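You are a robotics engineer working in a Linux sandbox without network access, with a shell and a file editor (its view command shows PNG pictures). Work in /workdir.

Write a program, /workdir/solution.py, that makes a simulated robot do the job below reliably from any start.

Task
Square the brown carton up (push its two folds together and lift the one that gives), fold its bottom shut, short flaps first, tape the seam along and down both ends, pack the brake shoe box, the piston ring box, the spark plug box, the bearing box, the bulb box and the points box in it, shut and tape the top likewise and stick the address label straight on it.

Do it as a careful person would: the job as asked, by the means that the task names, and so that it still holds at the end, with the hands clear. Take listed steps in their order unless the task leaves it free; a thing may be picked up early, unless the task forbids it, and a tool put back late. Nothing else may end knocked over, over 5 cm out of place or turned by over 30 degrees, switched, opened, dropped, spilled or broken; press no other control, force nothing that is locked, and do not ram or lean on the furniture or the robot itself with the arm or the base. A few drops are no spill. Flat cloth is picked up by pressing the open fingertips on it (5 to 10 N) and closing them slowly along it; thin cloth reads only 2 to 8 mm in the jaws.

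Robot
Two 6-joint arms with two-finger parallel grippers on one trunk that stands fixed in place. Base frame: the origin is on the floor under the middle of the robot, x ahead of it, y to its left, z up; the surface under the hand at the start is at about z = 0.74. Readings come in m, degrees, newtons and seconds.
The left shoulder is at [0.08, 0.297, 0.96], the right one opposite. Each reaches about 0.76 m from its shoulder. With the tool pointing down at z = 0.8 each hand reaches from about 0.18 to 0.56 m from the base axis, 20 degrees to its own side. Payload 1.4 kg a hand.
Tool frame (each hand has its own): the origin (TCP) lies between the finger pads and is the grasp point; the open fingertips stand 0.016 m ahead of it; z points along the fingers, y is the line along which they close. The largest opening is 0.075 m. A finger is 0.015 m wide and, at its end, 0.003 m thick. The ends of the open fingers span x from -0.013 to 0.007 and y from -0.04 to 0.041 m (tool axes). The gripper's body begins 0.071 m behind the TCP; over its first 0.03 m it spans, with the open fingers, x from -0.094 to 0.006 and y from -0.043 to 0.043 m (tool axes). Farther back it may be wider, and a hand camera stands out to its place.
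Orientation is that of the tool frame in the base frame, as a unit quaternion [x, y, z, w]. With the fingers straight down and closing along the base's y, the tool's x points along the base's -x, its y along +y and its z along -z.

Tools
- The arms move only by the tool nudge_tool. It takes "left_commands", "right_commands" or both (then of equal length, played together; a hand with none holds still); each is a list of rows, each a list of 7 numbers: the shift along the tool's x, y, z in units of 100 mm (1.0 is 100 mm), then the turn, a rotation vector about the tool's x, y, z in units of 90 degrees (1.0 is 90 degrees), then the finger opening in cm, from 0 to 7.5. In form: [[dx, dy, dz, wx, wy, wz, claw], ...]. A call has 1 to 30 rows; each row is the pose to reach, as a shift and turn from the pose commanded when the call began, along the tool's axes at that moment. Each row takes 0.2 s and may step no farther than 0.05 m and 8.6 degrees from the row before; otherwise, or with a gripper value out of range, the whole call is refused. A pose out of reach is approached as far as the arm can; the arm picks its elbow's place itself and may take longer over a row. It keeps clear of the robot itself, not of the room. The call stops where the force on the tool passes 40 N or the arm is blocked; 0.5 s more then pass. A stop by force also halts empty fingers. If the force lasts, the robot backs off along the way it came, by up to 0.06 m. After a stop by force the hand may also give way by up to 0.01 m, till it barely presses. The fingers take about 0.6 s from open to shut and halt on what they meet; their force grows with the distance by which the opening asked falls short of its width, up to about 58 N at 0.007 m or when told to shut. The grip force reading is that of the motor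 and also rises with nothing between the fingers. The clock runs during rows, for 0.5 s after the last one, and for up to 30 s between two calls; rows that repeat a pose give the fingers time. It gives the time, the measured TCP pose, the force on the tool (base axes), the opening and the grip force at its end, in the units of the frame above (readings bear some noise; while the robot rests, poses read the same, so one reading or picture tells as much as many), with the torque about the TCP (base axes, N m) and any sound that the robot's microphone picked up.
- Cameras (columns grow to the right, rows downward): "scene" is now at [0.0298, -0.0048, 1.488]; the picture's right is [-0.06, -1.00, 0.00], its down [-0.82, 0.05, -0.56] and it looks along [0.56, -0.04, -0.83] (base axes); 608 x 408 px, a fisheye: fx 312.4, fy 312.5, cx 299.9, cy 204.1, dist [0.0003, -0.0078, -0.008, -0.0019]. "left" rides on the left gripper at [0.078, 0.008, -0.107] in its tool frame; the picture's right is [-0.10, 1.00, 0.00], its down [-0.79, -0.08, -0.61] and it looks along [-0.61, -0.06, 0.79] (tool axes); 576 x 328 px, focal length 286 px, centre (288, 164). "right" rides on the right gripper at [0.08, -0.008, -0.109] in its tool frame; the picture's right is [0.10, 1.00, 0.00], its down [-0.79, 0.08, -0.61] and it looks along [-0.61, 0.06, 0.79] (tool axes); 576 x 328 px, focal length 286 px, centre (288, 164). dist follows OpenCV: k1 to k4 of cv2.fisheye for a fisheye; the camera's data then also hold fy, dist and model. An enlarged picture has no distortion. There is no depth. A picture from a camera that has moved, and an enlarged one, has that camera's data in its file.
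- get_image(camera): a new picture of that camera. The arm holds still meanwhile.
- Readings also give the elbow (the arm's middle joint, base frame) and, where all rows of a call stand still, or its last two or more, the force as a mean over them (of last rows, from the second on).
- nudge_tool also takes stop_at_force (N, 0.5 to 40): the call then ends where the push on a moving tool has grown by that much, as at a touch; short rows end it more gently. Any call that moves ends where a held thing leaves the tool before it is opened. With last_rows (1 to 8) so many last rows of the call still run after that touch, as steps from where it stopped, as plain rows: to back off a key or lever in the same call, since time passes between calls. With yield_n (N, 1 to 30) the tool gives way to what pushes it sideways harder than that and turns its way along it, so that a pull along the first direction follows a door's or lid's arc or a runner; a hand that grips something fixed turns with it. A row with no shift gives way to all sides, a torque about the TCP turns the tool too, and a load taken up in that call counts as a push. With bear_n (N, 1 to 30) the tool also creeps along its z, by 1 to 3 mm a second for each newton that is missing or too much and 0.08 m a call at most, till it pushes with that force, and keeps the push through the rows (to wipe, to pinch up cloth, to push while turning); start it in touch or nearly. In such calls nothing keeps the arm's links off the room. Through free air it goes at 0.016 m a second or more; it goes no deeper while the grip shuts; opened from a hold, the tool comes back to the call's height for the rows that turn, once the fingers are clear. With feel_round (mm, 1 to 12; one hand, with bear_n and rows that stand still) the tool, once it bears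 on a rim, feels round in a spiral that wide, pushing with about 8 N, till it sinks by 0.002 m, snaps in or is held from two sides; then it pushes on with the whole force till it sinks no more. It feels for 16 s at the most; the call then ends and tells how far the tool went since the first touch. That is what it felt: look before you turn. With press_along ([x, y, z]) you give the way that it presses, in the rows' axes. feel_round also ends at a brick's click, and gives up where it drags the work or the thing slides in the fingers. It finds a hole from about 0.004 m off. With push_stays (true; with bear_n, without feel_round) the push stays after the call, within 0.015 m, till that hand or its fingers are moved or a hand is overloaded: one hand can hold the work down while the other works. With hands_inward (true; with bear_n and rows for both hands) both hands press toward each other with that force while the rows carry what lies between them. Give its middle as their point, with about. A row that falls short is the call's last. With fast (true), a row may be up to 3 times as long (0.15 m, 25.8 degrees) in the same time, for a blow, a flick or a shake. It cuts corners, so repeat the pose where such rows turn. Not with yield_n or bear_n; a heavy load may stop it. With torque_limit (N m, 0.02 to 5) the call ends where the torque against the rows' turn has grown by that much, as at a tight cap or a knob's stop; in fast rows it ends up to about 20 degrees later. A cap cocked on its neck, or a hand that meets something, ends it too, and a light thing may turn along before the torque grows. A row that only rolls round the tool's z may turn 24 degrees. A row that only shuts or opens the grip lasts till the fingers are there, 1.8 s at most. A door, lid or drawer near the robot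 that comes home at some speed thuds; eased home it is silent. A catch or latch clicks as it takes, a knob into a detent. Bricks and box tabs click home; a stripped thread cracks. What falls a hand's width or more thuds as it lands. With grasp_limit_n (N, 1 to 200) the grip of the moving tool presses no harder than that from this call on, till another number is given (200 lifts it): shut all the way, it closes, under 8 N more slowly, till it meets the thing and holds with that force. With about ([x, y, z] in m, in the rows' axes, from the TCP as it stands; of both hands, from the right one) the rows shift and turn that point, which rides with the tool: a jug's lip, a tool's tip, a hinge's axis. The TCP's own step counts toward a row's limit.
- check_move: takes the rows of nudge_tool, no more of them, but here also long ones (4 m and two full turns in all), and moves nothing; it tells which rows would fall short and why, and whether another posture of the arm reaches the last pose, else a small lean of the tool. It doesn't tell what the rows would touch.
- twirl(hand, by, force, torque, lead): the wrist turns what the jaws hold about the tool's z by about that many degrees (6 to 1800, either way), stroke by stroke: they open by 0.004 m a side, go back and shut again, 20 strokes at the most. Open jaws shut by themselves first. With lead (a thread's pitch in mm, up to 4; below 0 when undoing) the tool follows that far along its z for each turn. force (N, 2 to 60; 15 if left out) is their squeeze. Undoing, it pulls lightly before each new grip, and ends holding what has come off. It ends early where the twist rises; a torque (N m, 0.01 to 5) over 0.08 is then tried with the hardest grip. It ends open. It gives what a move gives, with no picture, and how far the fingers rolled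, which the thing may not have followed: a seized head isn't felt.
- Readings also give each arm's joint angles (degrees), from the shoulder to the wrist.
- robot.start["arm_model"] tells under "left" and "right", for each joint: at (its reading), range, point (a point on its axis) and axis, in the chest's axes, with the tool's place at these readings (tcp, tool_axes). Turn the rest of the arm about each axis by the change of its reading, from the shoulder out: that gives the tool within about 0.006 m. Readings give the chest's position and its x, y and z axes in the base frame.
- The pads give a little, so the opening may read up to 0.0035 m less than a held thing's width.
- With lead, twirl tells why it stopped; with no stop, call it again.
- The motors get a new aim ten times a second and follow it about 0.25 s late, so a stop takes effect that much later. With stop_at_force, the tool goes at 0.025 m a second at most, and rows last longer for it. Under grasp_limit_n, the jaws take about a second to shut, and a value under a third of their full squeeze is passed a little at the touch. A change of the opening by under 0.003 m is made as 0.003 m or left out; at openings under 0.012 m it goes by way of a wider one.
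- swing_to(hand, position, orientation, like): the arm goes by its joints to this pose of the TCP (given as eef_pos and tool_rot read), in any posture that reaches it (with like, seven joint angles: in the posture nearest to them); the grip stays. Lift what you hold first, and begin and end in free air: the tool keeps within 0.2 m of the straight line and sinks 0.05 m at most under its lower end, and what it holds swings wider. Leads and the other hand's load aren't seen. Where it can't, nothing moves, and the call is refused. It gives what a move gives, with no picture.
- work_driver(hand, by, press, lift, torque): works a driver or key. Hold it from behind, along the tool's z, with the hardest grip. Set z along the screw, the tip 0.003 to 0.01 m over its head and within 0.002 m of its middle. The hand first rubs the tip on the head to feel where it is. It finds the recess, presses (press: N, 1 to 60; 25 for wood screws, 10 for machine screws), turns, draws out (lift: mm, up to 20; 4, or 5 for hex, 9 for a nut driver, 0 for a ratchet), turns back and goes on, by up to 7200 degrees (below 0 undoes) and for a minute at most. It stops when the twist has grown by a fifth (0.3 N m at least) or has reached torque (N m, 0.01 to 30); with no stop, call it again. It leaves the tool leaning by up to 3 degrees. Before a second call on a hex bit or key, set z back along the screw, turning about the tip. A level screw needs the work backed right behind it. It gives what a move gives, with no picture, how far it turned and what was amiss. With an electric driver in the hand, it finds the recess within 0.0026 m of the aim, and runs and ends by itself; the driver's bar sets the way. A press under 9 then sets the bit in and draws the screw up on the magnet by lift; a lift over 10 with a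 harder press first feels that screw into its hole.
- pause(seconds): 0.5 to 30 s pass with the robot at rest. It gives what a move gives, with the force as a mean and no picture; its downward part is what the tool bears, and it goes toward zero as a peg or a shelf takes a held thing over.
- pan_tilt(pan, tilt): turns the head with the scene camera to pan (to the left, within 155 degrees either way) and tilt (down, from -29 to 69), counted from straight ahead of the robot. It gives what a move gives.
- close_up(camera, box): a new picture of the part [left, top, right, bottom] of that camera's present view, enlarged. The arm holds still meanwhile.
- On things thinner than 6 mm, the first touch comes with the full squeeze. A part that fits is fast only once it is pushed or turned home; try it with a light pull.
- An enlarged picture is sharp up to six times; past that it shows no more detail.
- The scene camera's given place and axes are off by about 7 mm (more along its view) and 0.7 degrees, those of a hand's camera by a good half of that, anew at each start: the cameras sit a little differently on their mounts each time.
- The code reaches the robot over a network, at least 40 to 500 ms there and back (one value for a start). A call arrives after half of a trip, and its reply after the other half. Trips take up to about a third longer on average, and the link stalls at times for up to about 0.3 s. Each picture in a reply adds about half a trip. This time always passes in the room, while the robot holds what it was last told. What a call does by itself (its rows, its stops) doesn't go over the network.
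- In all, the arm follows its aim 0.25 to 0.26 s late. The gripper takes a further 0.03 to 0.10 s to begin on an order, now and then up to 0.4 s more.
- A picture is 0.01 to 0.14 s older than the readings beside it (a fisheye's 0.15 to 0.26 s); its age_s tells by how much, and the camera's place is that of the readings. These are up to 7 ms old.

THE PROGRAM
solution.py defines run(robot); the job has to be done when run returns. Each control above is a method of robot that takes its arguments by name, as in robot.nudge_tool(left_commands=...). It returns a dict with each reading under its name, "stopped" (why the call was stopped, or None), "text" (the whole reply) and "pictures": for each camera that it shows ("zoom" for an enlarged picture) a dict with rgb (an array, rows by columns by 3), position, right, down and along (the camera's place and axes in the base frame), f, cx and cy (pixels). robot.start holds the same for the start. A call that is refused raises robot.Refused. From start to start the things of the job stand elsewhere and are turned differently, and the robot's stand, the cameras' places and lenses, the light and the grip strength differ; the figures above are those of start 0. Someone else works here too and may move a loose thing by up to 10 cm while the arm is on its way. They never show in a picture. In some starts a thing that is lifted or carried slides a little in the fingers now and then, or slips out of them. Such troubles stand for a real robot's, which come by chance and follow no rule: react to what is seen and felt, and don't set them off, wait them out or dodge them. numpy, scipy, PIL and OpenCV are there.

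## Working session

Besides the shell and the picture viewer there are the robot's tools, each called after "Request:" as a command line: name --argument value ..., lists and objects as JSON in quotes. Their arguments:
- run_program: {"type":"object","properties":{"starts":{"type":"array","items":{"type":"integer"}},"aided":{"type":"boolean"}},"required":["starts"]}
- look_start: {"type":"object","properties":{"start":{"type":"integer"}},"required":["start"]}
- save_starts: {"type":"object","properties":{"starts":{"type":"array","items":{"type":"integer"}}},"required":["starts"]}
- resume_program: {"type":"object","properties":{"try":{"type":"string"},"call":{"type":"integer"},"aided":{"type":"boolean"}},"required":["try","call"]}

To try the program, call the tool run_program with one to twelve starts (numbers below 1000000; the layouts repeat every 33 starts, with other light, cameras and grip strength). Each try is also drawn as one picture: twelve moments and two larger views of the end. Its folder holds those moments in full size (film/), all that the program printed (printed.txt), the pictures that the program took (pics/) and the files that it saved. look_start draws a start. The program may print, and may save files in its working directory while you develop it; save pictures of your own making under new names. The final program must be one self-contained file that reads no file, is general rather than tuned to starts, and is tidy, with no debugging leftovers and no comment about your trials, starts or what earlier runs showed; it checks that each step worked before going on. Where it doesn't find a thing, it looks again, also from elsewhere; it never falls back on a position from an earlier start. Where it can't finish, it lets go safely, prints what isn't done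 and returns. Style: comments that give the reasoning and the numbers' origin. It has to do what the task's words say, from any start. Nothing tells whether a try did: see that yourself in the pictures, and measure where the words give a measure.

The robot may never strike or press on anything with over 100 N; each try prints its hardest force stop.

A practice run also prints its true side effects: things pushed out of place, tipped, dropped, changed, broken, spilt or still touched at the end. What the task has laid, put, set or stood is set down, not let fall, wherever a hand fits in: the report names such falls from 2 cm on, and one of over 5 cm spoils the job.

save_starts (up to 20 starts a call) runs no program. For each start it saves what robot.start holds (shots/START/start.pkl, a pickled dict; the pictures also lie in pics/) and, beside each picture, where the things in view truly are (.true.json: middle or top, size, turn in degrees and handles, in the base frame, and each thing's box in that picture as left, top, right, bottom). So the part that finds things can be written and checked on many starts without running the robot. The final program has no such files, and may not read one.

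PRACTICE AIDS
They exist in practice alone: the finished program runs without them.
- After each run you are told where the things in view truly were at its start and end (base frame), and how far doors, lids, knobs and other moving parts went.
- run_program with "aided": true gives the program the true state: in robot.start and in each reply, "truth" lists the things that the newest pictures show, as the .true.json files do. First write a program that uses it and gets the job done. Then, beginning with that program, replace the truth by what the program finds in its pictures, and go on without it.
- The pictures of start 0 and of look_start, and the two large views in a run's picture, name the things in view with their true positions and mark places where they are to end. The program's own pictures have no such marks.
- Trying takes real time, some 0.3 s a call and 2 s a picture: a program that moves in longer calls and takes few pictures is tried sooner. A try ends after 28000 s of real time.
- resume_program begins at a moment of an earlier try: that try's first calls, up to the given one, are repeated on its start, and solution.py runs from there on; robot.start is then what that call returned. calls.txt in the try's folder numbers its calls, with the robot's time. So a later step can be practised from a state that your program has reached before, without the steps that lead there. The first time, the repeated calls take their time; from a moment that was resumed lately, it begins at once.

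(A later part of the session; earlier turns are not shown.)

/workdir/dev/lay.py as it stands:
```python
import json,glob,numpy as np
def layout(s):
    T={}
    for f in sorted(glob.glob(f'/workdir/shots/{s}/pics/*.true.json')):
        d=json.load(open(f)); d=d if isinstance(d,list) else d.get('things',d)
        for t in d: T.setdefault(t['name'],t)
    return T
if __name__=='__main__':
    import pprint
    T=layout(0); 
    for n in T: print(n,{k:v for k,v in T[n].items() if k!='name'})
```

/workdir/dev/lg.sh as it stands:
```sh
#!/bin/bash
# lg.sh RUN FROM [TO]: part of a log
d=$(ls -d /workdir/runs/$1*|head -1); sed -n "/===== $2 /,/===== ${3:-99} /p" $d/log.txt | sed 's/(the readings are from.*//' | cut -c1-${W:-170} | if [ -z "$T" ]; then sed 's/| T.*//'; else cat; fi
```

```bash
cd /workdir; W=175 T=1 dev/lg.sh 076_start0 6 | sed 's/bbf=\([0-9]*\) fbf=\([0-9]*\) lbf.*/\1 \2/' | sed -n '/held gun/,$p' | awk '/=====/{f=1} {if(!f) sub(/\| T.*/,""); print}' | grep -v "heard: rip$" | tail -n +7 | head -100; cat /tmp/dry1.txt; ps aux | grep dry.py | head -2
```

```text
432  735.9      r [ 0.536 -0.021  0.858] e[-1 -2 -9] r1 o21.8 
433  737.9      r [ 0.519 -0.015  0.862] e[-13   3  -5] r3 F5 o21.8 
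434  739.9      r [ 0.52  -0.014  0.893] e[ 0 -1 -9] r1 F4 o21.8 
435  740.7      r [ 0.521 -0.015  0.902] e[ 1 -2 -4] r1 F3 o21.8 
436  741.5      r [ 0.521 -0.014  0.911] e[ 2 -1  1] r1 F3 o21.8 
437  742.2      r [ 0.519 -0.012  0.918] e[-1  2  4] r1 F3 o21.8 
438  743.0      r [ 0.517 -0.01   0.921] e[-3  3  3] r1 F3 o21.8 
439  743.8      r [ 0.513 -0.008  0.926] e[-7  5  4] r2 F3 o21.8 
440  745.0      r [ 0.497 -0.004  0.926] e[-12   5   1] r2 F3 o21.8 
441  746.2      r [ 0.497 -0.005  0.926] e[0 0 0] r1 F4 o21.8 
442  747.6      r [ 0.489 -0.001  0.926] e[ 9 -3  0] r1 F4 o21.8 
443  749.6      r [0.454 0.012 0.926] e[ 6 -2  0] r1 F4 o21.8 
444  751.8      r [0.418 0.025 0.926] e[ 3 -1  0] r1 F4 o21.8 
445  754.6      l [0.316 0.062 0.957] e[ 4 -3 -3] r1 o35.5 
446  756.0      l [0.341 0.138 0.957] e[ 1 -1 -3] r0 o0.0 
448  763.4      l [0.407 0.09  0.919] e[ 2  5 -1] r1 F16 o0.0 
449  765.4      r [0.397 0.031 0.925] e[-4  0 -1] r0 F4 o21.8 
450  767.4      r [0.385 0.035 0.924] e[-1 -1 -1] r1 F4 o21.8 
451  769.4      r [0.371 0.042 0.923] e[-2  0 -1] r1 F4 o21.8 
452  771.4      r [0.358 0.046 0.921] e[ 0 -1 -1] r1 F4 o21.8 
453  773.4      r [0.34  0.049 0.92 ] e[-4 -3 -2] r1 F4 o21.8 
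454  775.4      r [0.33  0.056 0.919] e[ 0 -2 -1] r1 F4 o21.8 
455  776.5      r [0.323 0.062 0.919] e[-2  3  0] r1 F3 o21.8 
456  777.3      r [0.319 0.063 0.919] e[-1  2  0] r1 F3 o21.8 
457  778.1      r [0.316 0.064 0.919] e[0 1 0] r1 F3 o21.8 
458  778.9      r [0.312 0.064 0.919] e[ 1 -1  0] r1 F3 o21.8 
459  779.7      r [0.307 0.064 0.919] e[ 1 -2  0] r1 F3 o21.8 
460  780.5      r [0.297 0.069 0.913] e[-4  1 -5] r1 F3 o21.8 
461  781.3      r [0.291 0.068 0.902] e[ -6  -2 -17] r2 F3 o21.8 
462  782.9      r [0.296 0.08  0.904] e[4 8 7] r1 o21.8 
463  783.8      r [0.294 0.076 0.897] e[2 4 0] r0 o21.8 
464  785.0      r [0.296 0.07  0.896] e[ 4 -2 -1] r1 F4 o21.8 
465  786.4      r [0.298 0.072 0.892] e[1 1 9] r1 F5 o21.8 
466  787.6      r [0.298 0.072 0.876] e[1 1 4] r1 F5 o21.8 
467  788.8      r [0.297 0.071 0.863] e[1 1 2] r1 F5 o21.8 
468  790.0      r [0.297 0.071 0.851] e[1 0 1] r1 F5 o21.8 
469  791.2      r [0.297 0.071 0.838] e[ 1  0 -1] r2 F5 o21.8 
470  792.5      r [0.291 0.065 0.844] e[ -2  -6 -14] r1 o21.8 
471  793.7      r [0.275 0.075 0.855] e[ 1 -4 -9] r1 o21.8 
472  794.9      r [0.255 0.085 0.865] e[ 0 -1 -5] r1 o21.8 
473  796.1      r [0.236 0.092 0.873] e[ 0  0 -3] r1 o21.8 
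474  797.1      r [0.216 0.101 0.88 ] e[-2  1 -2] r1 o21.8 
475  798.1    !  heard: snap
475  798.1      r [0.2   0.109 0.887] e[ 1  3 -1] r1 o21.8 
476  799.1      r [0.179 0.114 0.893] e[-1  1 -1] r0 o21.8 
477  802.3      l [0.424 0.141 0.969] e[-2  0 -1] r1 o0.0 
478  803.9      r [0.215 0.104 0.981] e[-2  4  4] r1 o21.8 
482  817.5      r [ 0.332 -0.436  0.797] e[2 1 3] r0 o21.8 
483  818.5      r [ 0.331 -0.436  0.795] e[1 0 1] r0 o21.8 
484  820.1      r [ 0.331 -0.436  0.771] e[1 0 0] r0 o21.8 
485  821.1      r [ 0.329 -0.438  0.767] e[-1 -1  0] r1 o21.8 
486  823.7      r [ 0.329 -0.437  0.767] e[-1 -1  0] r1 o50.7 
487  825.1      r [ 0.278 -0.247  0.827] e[-5 -3 -7] r1 o50.7 
489  829.9 carton Carton [ 0.414  0.022 69.5   -1.875 90.    90.    90.    90.   ] T[0.415 0.023 0.866] y70 t90 90 90
489  829.9 ===== 7 laying the carton down real 324
490  829.9 carton Carton [ 0.414  0.021 69.5   -1.5   87.5   78.75  87.5   77.5  ] T[0.415 0.023 0.866] y70 t90 90 90
490  829.9 > slide
491  829.9 carton Carton [ 0.414  0.021 69.5   -2.062 87.5   80.    86.25  77.5  ] T[0.415 0.023 0.866] y70 t90 90 90
493  838.3      l [0.453 0.122 0.883] e[1 1 1] r1 o0.0 r [ 0.377 -0.079  0.883] e[0 0 1] r1 o0.0 | T[0.415 0.023 0.866] y70 t90 90 90
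494  838.3 carton Carton [ 0.414  0.021 69.5   -2.062 87.5   80.    86.25  77.5  ] T[0.415 0.023 0.866] y70 t90 90 90
495  843.2      l [0.488 0.075 0.88 ] e[ 2  5 -2] r2 F5 o0.0 r [ 0.361 -0.023  0.88 ] e[ 2 -4 -2] r2 F5 o0.0 | T[0.428 0.027 0.866] y38 t90 90 90
496  845.5      l [0.51  0.085 0.882] e[-4 -5  0] r1 o0.0 r [ 0.328 -0.036  0.877] e[-2  2 -5] r1 o0.0 | T[0.427 0.028 0.866] y36 t90 90 90
498  851.5 carton Carton [ 0.424  0.025 36.25  -1.312 81.25  80.    85.    78.75 ] T[0.427 0.028 0.866] y36 t90 90 90
500  859.9      l [0.34  0.14  0.881] e[ 0  1 -1] r0 o0.0 r [ 0.508 -0.091  0.884] e[ 1 -2  2] r1 o0.0 | T[0.427 0.028 0.866] y36 t90 90 90
501  860.9      l [0.34  0.14  0.881] e[ 0  1 -1] r0 o0.0 r [ 0.51  -0.089  0.884] e[2 0 2] r1 o0.0 | T[0.427 0.028 0.866] y36 t90 90 90
502  861.9      l [0.34  0.138 0.881] e[-1 -1 -1] r0 o0.0 r [ 0.508 -0.088  0.878] e[ 0  1 -4] r1 o0.0 | T[0.427 0.028 0.866] y36 t90 90 90
503  862.8      l [0.34  0.138 0.881] e[-1 -1 -1] r0 o0.0 r [ 0.507 -0.089  0.878] e[-1  0 -4] r1 o0.0 | T[0.427 0.028 0.866] y36 t90 90 90
504  862.8 carton Carton [ 0.425  0.025 35.25  -1.312 83.75  81.25  78.75  78.75 ] T[0.427 0.028 0.866] y36 t90 90 90
505  867.8      l [0.428 0.143 0.879] e[-2  1 -3] r1 F5 o0.0 r [ 0.435 -0.087  0.877] e[ 5 -4 -5] r2 F5 o0.0 | T[0.448 0.033 0.866] y6 t90 90 90
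506  870.0      l [0.428 0.175 0.882] e[-2 -2  0] r1 o0.0 r [ 0.421 -0.113  0.875] e[-9  4 -7] r1 o0.0 | T[0.447 0.034 0.866] y5 t90 90 90
508  874.8 carton Carton [ 0.441  0.029  5.    -2.438 76.25  78.75  62.5   76.25 ] T[0.447 0.034 0.866] y5 t90 90 90
508  874.8 > tumble
509  874.8 carton Carton [ 0.441  0.03   4.5   -2.25  72.5   80.    58.75  78.75 ] T[0.447 0.034 0.866] y5 t90 90 90
511  880.7      l [0.405 0.169 0.865] e[0 0 0] r1 o0.0 r [ 0.428 -0.113  0.869] e[1 0 1] r1 o0.0 | T[0.447 0.034 0.866] y5 t90 90 90
512  880.7 carton Carton [ 0.441  0.03   4.5   -1.688 73.75  80.    58.75  78.75 ] T[0.447 0.034 0.866] y5 t90 90 90
513  882.3      l [0.406 0.15  0.866] e[-1 -1  2] r1 o0.0 r [ 0.424 -0.094  0.869] e[-2  1  1] r1 o0.0 | T[0.447 0.034 0.866] y5 t90 90 90
514  883.3      l [0.405 0.15  0.864] e[-2 -1 -1] r0 o0.0 r [ 0.424 -0.095  0.867] e[-2  0 -1] r0 o0.0 | T[0.447 0.034 0.866] y5 t90 90 90
515  884.3      l [0.405 0.151 0.863] e[-2 -1 -2] r0 o0.0 r [ 0.424 -0.095  0.867] e[-2  0 -2] r0 o0.0 | T[0.447 0.034 0.866] y5 t90 90 90
516  885.3      l [0.405 0.151 0.863] e[-1  0 -2] r0 o0.0 r [ 0.426 -0.095  0.869] e[0 0 0] r1 o0.0 | T[0.447 0.034 0.866] y5 t90 90 90
517  887.0      l [0.405 0.145 0.863] e[-2  2 -2] r0 F4 o0.0 r [ 0.426 -0.087  0.869] e[ 1 -1  0] r0 F4 o0.0 | T[0.448 0.034 0.868] y5 t90 90 90
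518  892.7      l [0.427 0.146 0.862] e[-1  2 -1] r1 F4 o0.0 r [ 0.434 -0.086  0.86 ] e[ 2 -1 -3] r2 F4 o0.0 | T[0.508 0.035 0.904] y2 t177 90 90
519  894.5      l [0.429 0.146 0.85 ] e[ 1  2 10] r1 F4 o0.0 r [ 0.437 -0.086  0.85 ] e[ 5 -1 10] r1 F4 o0.0 | T[0.512 0.036 0.895] y2 t180 90 90
520  896.3      l [0.429 0.184 0.855] e[ 1 -2  2] r0 o0.0 r [ 0.429 -0.125  0.85 ] e[-3  2 -3] r1 o0.0 | T[0.512 0.036 0.895] y2 t180 90 90
522  900.7 carton Tube [ 0.43   0.032  2.25  90.   ] T[0.512 0.036 0.895] y2 t180 90 90
522  900.7 ===== 8 standing it upright real 418
523  900.7 carton Tube [ 0.43   0.032  2.25  90.   ] T[0.512 0.036 0.895] y2 t180 90 90
523  900.7 > tumble
524  900.7 carton Tube [ 0.43   0.032  2.25  90.   ] T[0.512 0.036 0.895] y2 t180 90 90
526  907.1      l [0.4   0.173 0.817] e[1 0 1] r1 o0.0 r [ 0.412 -0.11   0.823] e[2 0 2] r1 o0.0 | T[0.512 0.036 0.895] y2 t180 90 90
527  908.1      l [0.398 0.173 0.816] e[-1  0  0] r1 o0.0 r [ 0.411 -0.11   0.821] e[1 0 0] r1 o0.0 | T[0.512 0.036 0.895] y2 t180 90 90
528  908.1 carton Tube [ 0.43   0.032  2.25  90.   ] T[0.512 0.036 0.895] y2 t180 90 90
529  909.5      l [0.399 0.153 0.818] e[-1 -1  2] r1 o0.0 r [ 0.407 -0.091  0.821] e[-3  1  0] r0 o0.0 | T[0.512 0.036 0.895] y2 t180 90 90
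530  910.5      l [0.398 0.154 0.816] e[-1 -1  0] r0 o0.0 r [ 0.406 -0.092  0.819] e[-4  0 -1] r0 o0.0 | T[0.512 0.036 0.895] y2 t180 90 90
531  911.5      l [0.398 0.154 0.815] e[-2 -1 -1] r0 o0.0 r [ 0.407 -0.092  0.819] e[-2  1 -2] r0 o0.0 | T[0.512 0.036 0.895] y2 t180 90 90
532  912.5      l [0.398 0.154 0.815] e[-1  0 -1] r0 o0.0 r [ 0.41  -0.092  0.82 ] e[0 0 0] r0 o0.0 | T[0.512 0.036 0.895] y2 t180 90 90
533  914.2      l [0.4   0.148 0.815] e[ 0  2 -1] r0 F4 o0.0 r [ 0.409 -0.085  0.82 ] e[ 0 -2  0] r0 F4 o0.0 | T[0.514 0.037 0.895] y1 t180 90 90
534  919.3      l [0.386 0.193 0.842] e[-2 -1  4] r1 F4 o0.0 r [ 0.396 -0.039  0.837] e[ 4 -5  0] r1 F4 o0.0 | T[0.542 0.079 0.823] y-1 t101 90 90
535  921.0      l [0.391 0.194 0.819] e[3 0 5] r0 F4 o0.0 r [ 0.397 -0.038  0.82 ] e[ 5 -3  7] r1 F4 o0.0 | T[0.541 0.079 0.792] y-1 t90 90 90
536  922.8      l [0.391 0.234 0.827] e[ 3 -3 -1] r0 o0.0 r [ 0.39  -0.075  0.819] e[-2  2 -8] r1 o0.0 | T[0.541 0.079 0.792] y-1 t90 90 90
538  927.3 carton Carton [ 0.383  0.078 -1.     2.438 -1.25   0.     0.     0.   ] T[0.541 0.079 0.792] y-1 t90 90 90
== start 0 0.243 -0.533
   making room  {} l:poi(-2,22) >0.43,0.38 l:spa(-2,40) >0.42,0.45 l:pis(18,22) >0.31,0.43
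   squaring the carton  {'rgun': -0.003, 'lean': (2, 'right', [0.44, 0.13, 0.85], 'miss 0')}
   folding the long bottom flaps  {'arms': 0.005}
   taping the bottom  {'arms': 0.008} >0.34,-0.33 >0.34,-0.33
   packing the boxes  {'lean': (11, 'left', [0.36, 0.1, 0.96], 'miss 0')} l:bul(10,20) l:poi(20,18) l:spa(20,22) l:bra(10,26) l:bea(34,22) >0.42,0.38 l:bea(0,20) l:pis(0,20)
   folding the long top flaps  {'arms': 0.005}
   taping the top  {'arms': 0.008} >0.34,-0.33
The label is not straight.
   sticking on the label  {'lean': (9, 'right', [0.28, -0.03, 0.89], 'miss 0')}
   putting the tape gun back  {} >0.49,-0.30
== start 1 0.293 -0.633
   making room  {} l:spa(-2,40) >0.42,0.38 l:poi(-2,22) >0.42,0.30 l:bul(2,35) >0.33,0.30 l:pis(18,22) >0.50,0.32
   folding the long bottom flaps  {'arms': 0.005}
   taping the bottom  {'arms': 0.008} >0.38,-0.33 >0.38,-0.33
   packing the boxes  {'lean': (11, 'left', [0.36, 0.1, 0.96], 'miss 0')} l:bul(10,20) l:poi(20,18) l:spa(20,22) l:bra(42,40,l7,s0) >0.38,0.36 l:bra(10,26) l:bea(10,20) l:pis(0,20)
   folding the long top flaps  {'arms': 0.005}
   taping the top  {'arms': 0.008} >0.38,-0.33
The label is not straight.
   sticking on the label  {'lean': (6, 'right', [0.27, -0.04, 0.89], 'miss 0')}
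   putting the tape gun back  {} >0.54,-0.40
== start 2 0.343 -0.533
the piston ring box can't be got at; trying again
the piston ring box can't be got at; trying again
the piston ring box can't be got at; trying again
   making room TROUBLE the piston ring box can't be got at ['l:bul(-2,35)', '>0.41,0.38', 'l:spa(-2,40)', '>0.40,0.45', 'l:bea(18,22)', '>0.49,0.41', 'STUCK pis', 'STUCK pis', 'STUCK pis', 'STUCK pis']
== start 3 0.243 -0.633
   making room  {} l:bea(-2,22) >0.42,0.38 l:bul(-2,35) >0.33,0.38 l:spa(-2,40,l-7,s0) >0.43,0.30 l:poi(26,14) >0.31,0.30 l:pis(38,22) >0.60,0.28
   folding the long bottom flaps  {'arms': 0.005}
   taping the bottom  {'arms': 0.008} >0.33,-0.44 >0.33,-0.44
   packing the boxes  {'lean': (9, 'left', [0.36, 0.1, 0.95], 'miss 0')} l:poi(5,18) l:bul(10,20) l:spa(20,22) l:bra(10,26) l:bea(0,20) l:pis(20,20)
   folding the long top flaps  {'arms': 0.005}
   taping the top  {'arms': 0.008} >0.33,-0.44
The label is not straight.
   sticking on the label  {'lean': (12, 'right', [0.27, -0.04, 0.89], 'miss 0')}
   putting the tape gun back  {} >0.49,-0.40
== start 4 0.343 -0.433
the piston ring box can't be got at; trying again
the piston ring box can't be got at; trying again
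the piston ring box can't be got at; trying again
   making room TROUBLE the piston ring box can't be got at ['l:poi(-2,22)', '>0.38,0.43', 'l:spa(14,40)', '>0.53,0.50', 'STUCK pis', 'STUCK pis', 'STUCK pis', 'STUCK pis']
== start 5 0.293 -0.583
   making room TROUBLE there is no good place for the piston ring box ['l:bul(-2,35)', '>0.36,0.30', 'l:pis(46,14)', '>0.47,0.30', 'STUCK pis', 'TURN bul', 'STUCK pis', 'TURN bul', 'STUCK pis', 'TURN bul', 'STUCK pis', 'TURN bul', 'STUCK pis', 'TURN bul', 'STUCK pis', 'TURN bul', 'STUCK pis', 'TURN bul', 'STUCK pis', 'TURN bul', 'STUCK pis', 'TURN bul', 'STUCK pis', 'TURN bul', 'STUCK pis', 'TURN bul', 'STUCK pis', 'TURN bul', 'STUCK pis', 'TURN bul', 'STUCK pis', 'TURN bul', 'STUCK pis', 'TURN bul', 'STUCK pis', 'TURN bul']
== start 6 0.243 -0.583
   making room  {} l:pis(-2,22) >0.45,0.35 l:bea(50,22) >0.48,0.44
   squaring the carton  {'rgun': -0.003}
   folding the long bottom flaps  {'arms': 0.005}
   taping the bottom  {'arms': 0.008} >0.33,-0.41 >0.33,-0.41
   packing the boxes  {'lean': (11, 'left', [0.36, 0.1, 0.96], 'miss 0')} l:bul(10,20) l:poi(20,18) l:bra(25,26) l:spa(54,40,l-7,s0) >0.37,0.41 l:spa(20,22) l:bea(0,20) l:pis(0,20)
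   folding the long top flaps  {'rgun': 0.0, 'arms': 0.005}
   taping the top  {'arms': 0.008} >0.33,-0.41
The label is not straight.
   sticking on the label  {'lean': (9, 'right', [0.28, -0.03, 0.89], 'miss 0')}
   putting the tape gun back  {} >0.49,-0.35
== start 7 0.343 -0.583
   making room  {} l:pis(-2,22) >0.38,0.38 l:spa(-2,40) >0.40,0.29 l:poi(46,14) >0.55,0.33
   squaring the carton  {'rgun': 0.003, 'lean': (3, 'right', [0.47, 0.08, 0.86], 'miss 0')}
   folding the long bottom flaps  {'arms': 0.005}
   taping the bottom  {'arms': 0.008} >0.43,-0.35 >0.43,-0.35
   packing the boxes  {'lean': (13, 'left', [0.39, 0.1, 0.96], 'miss 0')} l:spa(20,22) l:bul(10,20) l:poi(20,18) l:bra(38,40) >0.44,0.29 l:bra(10,26) l:bea(0,20) l:pis(0,20)
   folding the long top flaps  {'rgun': -0.002, 'arms': 0.005}
   taping the top  {'arms': 0.008} >0.43,-0.35
The label is not straight.
   sticking on the label  {'lean': (8, 'right', [0.31, -0.04, 0.89], 'miss 0')}
   putting the tape gun back  {} >0.59,-0.35
== start 8 0.193 -0.483
   making room  {} l:poi(-2,22) >0.38,0.43 l:bul(-2,35) >0.31,0.38 l:bea(-2,22) >0.55,0.41 l:pis(-2,22) >0.37,0.50
   squaring the carton  {'rgun': -0.0, 'lean': (5, 'right', [0.41, 0.18, 0.85], 'miss 0')}
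   folding the long bottom flaps  {'arms': 0.005}
   taping the bottom  {'arms': 0.008} >0.29,-0.30 >0.29,-0.30
   packing the boxes  {'lean': (11, 'left', [0.36, 0.1, 0.96], 'miss 0')} l:bul(10,20) l:poi(20,18) l:bra(10,26) l:spa(20,22) l:bea(0,20) l:pis(0,20)
   folding the long top flaps  {'arms': 0.005}
   taping the top  {'arms': 0.008} >0.29,-0.30
The label is not straight.
   sticking on the label  {'lean': (13, 'right', [0.25, -0.04, 0.89], 'miss 0')}
   putting the tape gun back  {} >0.44,-0.25
== start 9 0.243 -0.483
   making room  {} l:poi(10,22) >0.37,0.38 l:bea(-2,22) >0.43,0.44 l:pis(14,22) >0.30,0.44
   squaring the carton  {'rgun': -0.003, 'lean': (9, 'right', [0.44, 0.18, 0.85], 'miss 0')}
   folding the long bottom flaps  {'arms': 0.005}
   taping the bottom  {'arms': 0.008} >0.38,-0.28 >0.38,-0.28
   packing the boxes  {'lean': (11, 'left', [0.36, 0.1, 0.96], 'miss 0')} l:poi(20,18) l:bul(10,20) l:spa(20,22) l:bra(-2,40,l7,s0) >0.45,0.35 l:bra(10,26) l:bea(0,20) l:pis(0,20)
   folding the long top flaps  {'rgun': 0.004, 'arms': 0.005}
   taping the top  {'arms': 0.008} >0.38,-0.28
   sticking on the label  {'rfeeder': 0.004, 'lean': (22, 'right', [0.27, -0.04, 0.89], 'miss 0')}
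   putting the tape gun back  {} >0.49,-0.25
== start 10 0.293 -0.483
   making room  {} l:bra(-2,40) >0.41,0.43 l:poi(2,22) >0.51,0.44 l:pis(-2,22) >0.35,0.52
   squaring the carton  {'rgun': 0.002, 'lean': (9, 'right', [0.44, 0.18, 0.85], 'miss 0')}
   folding the long bottom flaps  {'arms': 0.005}
   taping the bottom  {'arms': 0.008} >0.45,-0.26 >0.45,-0.26
   packing the boxes  {'lean': (11, 'left', [0.36, 0.1, 0.96], 'miss 0'), 'lspa': -0.011} l:bra(10,26) l:bul(10,20) l:poi(20,18) TURN spa l:spa(42,40) >0.42,0.38 l:spa(20,22) l:bea(34,22) >0.42,0.38 l:bea(0,20) l:pis(0,20)
   folding the long top flaps  {'arms': 0.005}
   taping the top  {'arms': 0.008} >0.45,-0.26
The label is not straight.
   sticking on the label  {'rgun': -0.001, 'lean': (6, 'right', [0.27, -0.04, 0.89], 'miss 0')}
   putting the tape gun back  {} >0.54,-0.25
== start 11 0.293 -0.533
   making room  {} l:poi(-2,22) >0.38,0.32 l:bea(-2,22) >0.45,0.50
   squaring the carton  {'rgun': 0.002, 'lean': (2, 'right', [0.44, 0.13, 0.85], 'miss 0')}
   folding the long bottom flaps  {'arms': 0.005}
   taping the bottom  {'arms': 0.008} >0.38,-0.33 >0.38,-0.33
   packing the boxes  {'lean': (11, 'left', [0.36, 0.1, 0.96], 'miss 0')} l:poi(20,18) l:spa(20,22) l:bul(10,20) l:bra(2,40,l-16,s0) >0.42,0.38 l:bra(10,26) l:bea(0,20) l:pis(30,28) >0.42,0.38 l:pis(0,20)
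   folding the long top flaps  {'arms': 0.005}
   taping the top  {'arms': 0.008} >0.38,-0.33
The label is not straight.
   sticking on the label  {'lean': (6, 'right', [0.27, -0.04, 0.89], 'miss 0')}
   putting the tape gun back  {} >0.54,-0.30
== start 12 0.293 -0.533
   making room  {} l:pis(-2,22) >0.39,0.41 l:bul(-2,35) >0.47,0.45 l:spa(-2,40) >0.50,0.38 l:bea(-2,22) >0.33,0.35 l:poi(46,14) >0.35,0.47
   squaring the carton  {'rgun': 0.002, 'lean': (2, 'right', [0.43, 0.13, 0.85], 'miss 0')}
   folding the long bottom flaps  {'arms': 0.005}
agent    11427  0.0  0.0   4320  2620 ?        S    11:23   0:00 grep dry.py
```

View /workdir/runs/076_start0/film.png

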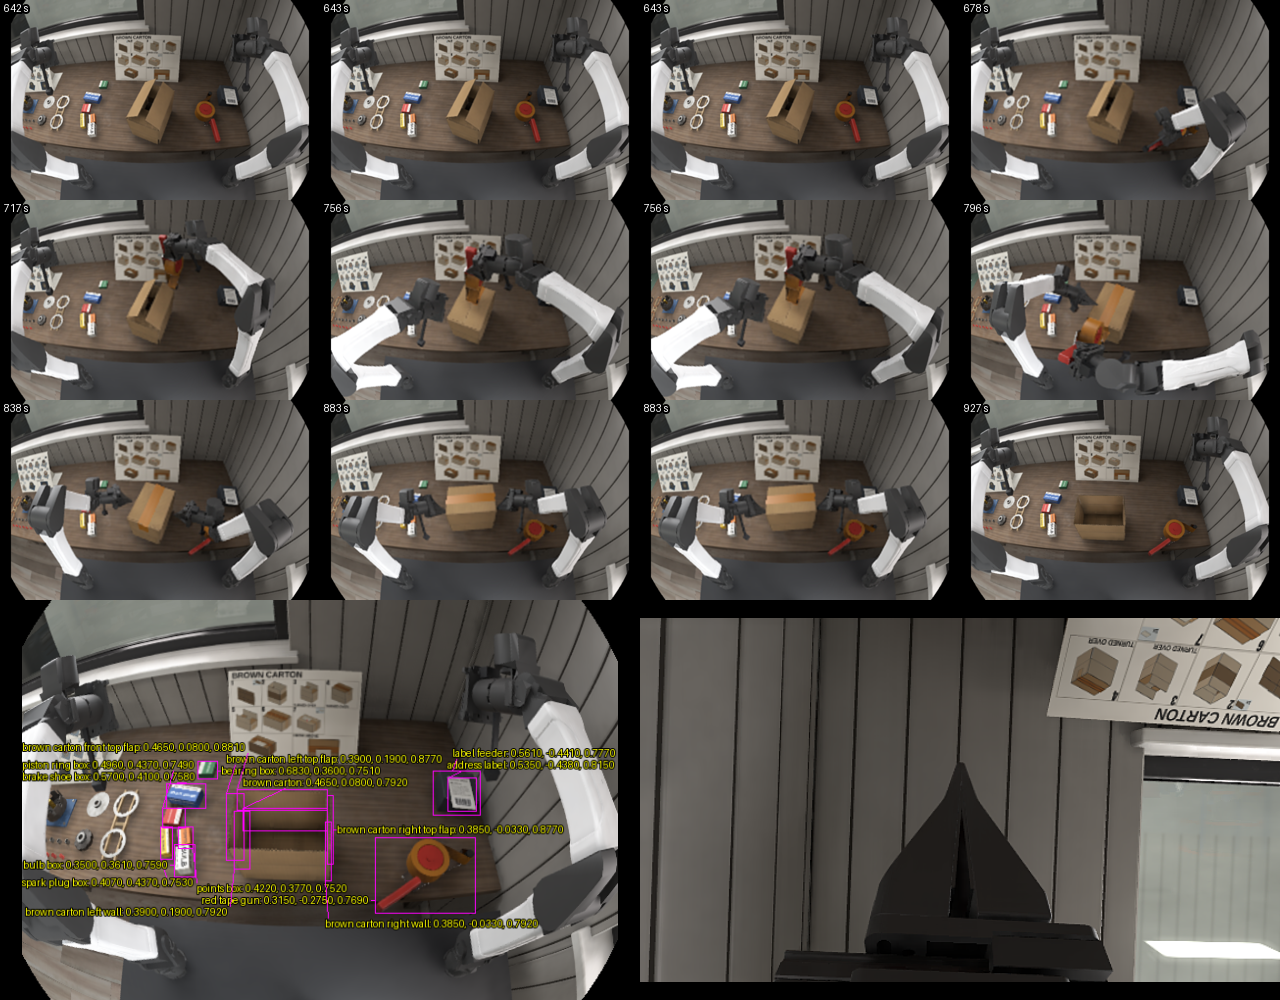

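```bash
cd /workdir/dev; wc -l /tmp/dry1.txt; cut -c1-170 /tmp/dry1.txt | uniq | tail -n +60 | head -120
```

```text
112 /tmp/dry1.txt
   sticking on the label  {'lean': (8, 'right', [0.31, -0.04, 0.89], 'miss 0')}
   putting the tape gun back  {} >0.59,-0.35
== start 8 0.193 -0.483
   making room  {} l:poi(-2,22) >0.38,0.43 l:bul(-2,35) >0.31,0.38 l:bea(-2,22) >0.55,0.41 l:pis(-2,22) >0.37,0.50
   squaring the carton  {'rgun': -0.0, 'lean': (5, 'right', [0.41, 0.18, 0.85], 'miss 0')}
   folding the long bottom flaps  {'arms': 0.005}
   taping the bottom  {'arms': 0.008} >0.29,-0.30 >0.29,-0.30
   packing the boxes  {'lean': (11, 'left', [0.36, 0.1, 0.96], 'miss 0')} l:bul(10,20) l:poi(20,18) l:bra(10,26) l:spa(20,22) l:bea(0,20) l:pis(0,20)
   folding the long top flaps  {'arms': 0.005}
   taping the top  {'arms': 0.008} >0.29,-0.30
The label is not straight.
   sticking on the label  {'lean': (13, 'right', [0.25, -0.04, 0.89], 'miss 0')}
   putting the tape gun back  {} >0.44,-0.25
== start 9 0.243 -0.483
   making room  {} l:poi(10,22) >0.37,0.38 l:bea(-2,22) >0.43,0.44 l:pis(14,22) >0.30,0.44
   squaring the carton  {'rgun': -0.003, 'lean': (9, 'right', [0.44, 0.18, 0.85], 'miss 0')}
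   folding the long bottom flaps  {'arms': 0.005}
   taping the bottom  {'arms': 0.008} >0.38,-0.28 >0.38,-0.28
   packing the boxes  {'lean': (11, 'left', [0.36, 0.1, 0.96], 'miss 0')} l:poi(20,18) l:bul(10,20) l:spa(20,22) l:bra(-2,40,l7,s0) >0.45,0.35 l:bra(10,26) l:bea(0,20) l:
   folding the long top flaps  {'rgun': 0.004, 'arms': 0.005}
   taping the top  {'arms': 0.008} >0.38,-0.28
   sticking on the label  {'rfeeder': 0.004, 'lean': (22, 'right', [0.27, -0.04, 0.89], 'miss 0')}
   putting the tape gun back  {} >0.49,-0.25
== start 10 0.293 -0.483
   making room  {} l:bra(-2,40) >0.41,0.43 l:poi(2,22) >0.51,0.44 l:pis(-2,22) >0.35,0.52
   squaring the carton  {'rgun': 0.002, 'lean': (9, 'right', [0.44, 0.18, 0.85], 'miss 0')}
   folding the long bottom flaps  {'arms': 0.005}
   taping the bottom  {'arms': 0.008} >0.45,-0.26 >0.45,-0.26
   packing the boxes  {'lean': (11, 'left', [0.36, 0.1, 0.96], 'miss 0'), 'lspa': -0.011} l:bra(10,26) l:bul(10,20) l:poi(20,18) TURN spa l:spa(42,40) >0.42,0.38 l:spa(20
   folding the long top flaps  {'arms': 0.005}
   taping the top  {'arms': 0.008} >0.45,-0.26
The label is not straight.
   sticking on the label  {'rgun': -0.001, 'lean': (6, 'right', [0.27, -0.04, 0.89], 'miss 0')}
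   putting the tape gun back  {} >0.54,-0.25
== start 11 0.293 -0.533
   making room  {} l:poi(-2,22) >0.38,0.32 l:bea(-2,22) >0.45,0.50
   squaring the carton  {'rgun': 0.002, 'lean': (2, 'right', [0.44, 0.13, 0.85], 'miss 0')}
   folding the long bottom flaps  {'arms': 0.005}
   taping the bottom  {'arms': 0.008} >0.38,-0.33 >0.38,-0.33
   packing the boxes  {'lean': (11, 'left', [0.36, 0.1, 0.96], 'miss 0')} l:poi(20,18) l:spa(20,22) l:bul(10,20) l:bra(2,40,l-16,s0) >0.42,0.38 l:bra(10,26) l:bea(0,20) l
   folding the long top flaps  {'arms': 0.005}
   taping the top  {'arms': 0.008} >0.38,-0.33
The label is not straight.
   sticking on the label  {'lean': (6, 'right', [0.27, -0.04, 0.89], 'miss 0')}
   putting the tape gun back  {} >0.54,-0.30
== start 12 0.293 -0.533
   making room  {} l:pis(-2,22) >0.39,0.41 l:bul(-2,35) >0.47,0.45 l:spa(-2,40) >0.50,0.38 l:bea(-2,22) >0.33,0.35 l:poi(46,14) >0.35,0.47
   squaring the carton  {'rgun': 0.002, 'lean': (2, 'right', [0.43, 0.13, 0.85], 'miss 0')}
   folding the long bottom flaps  {'arms': 0.005}
   taping the bottom  {'arms': 0.008}
```

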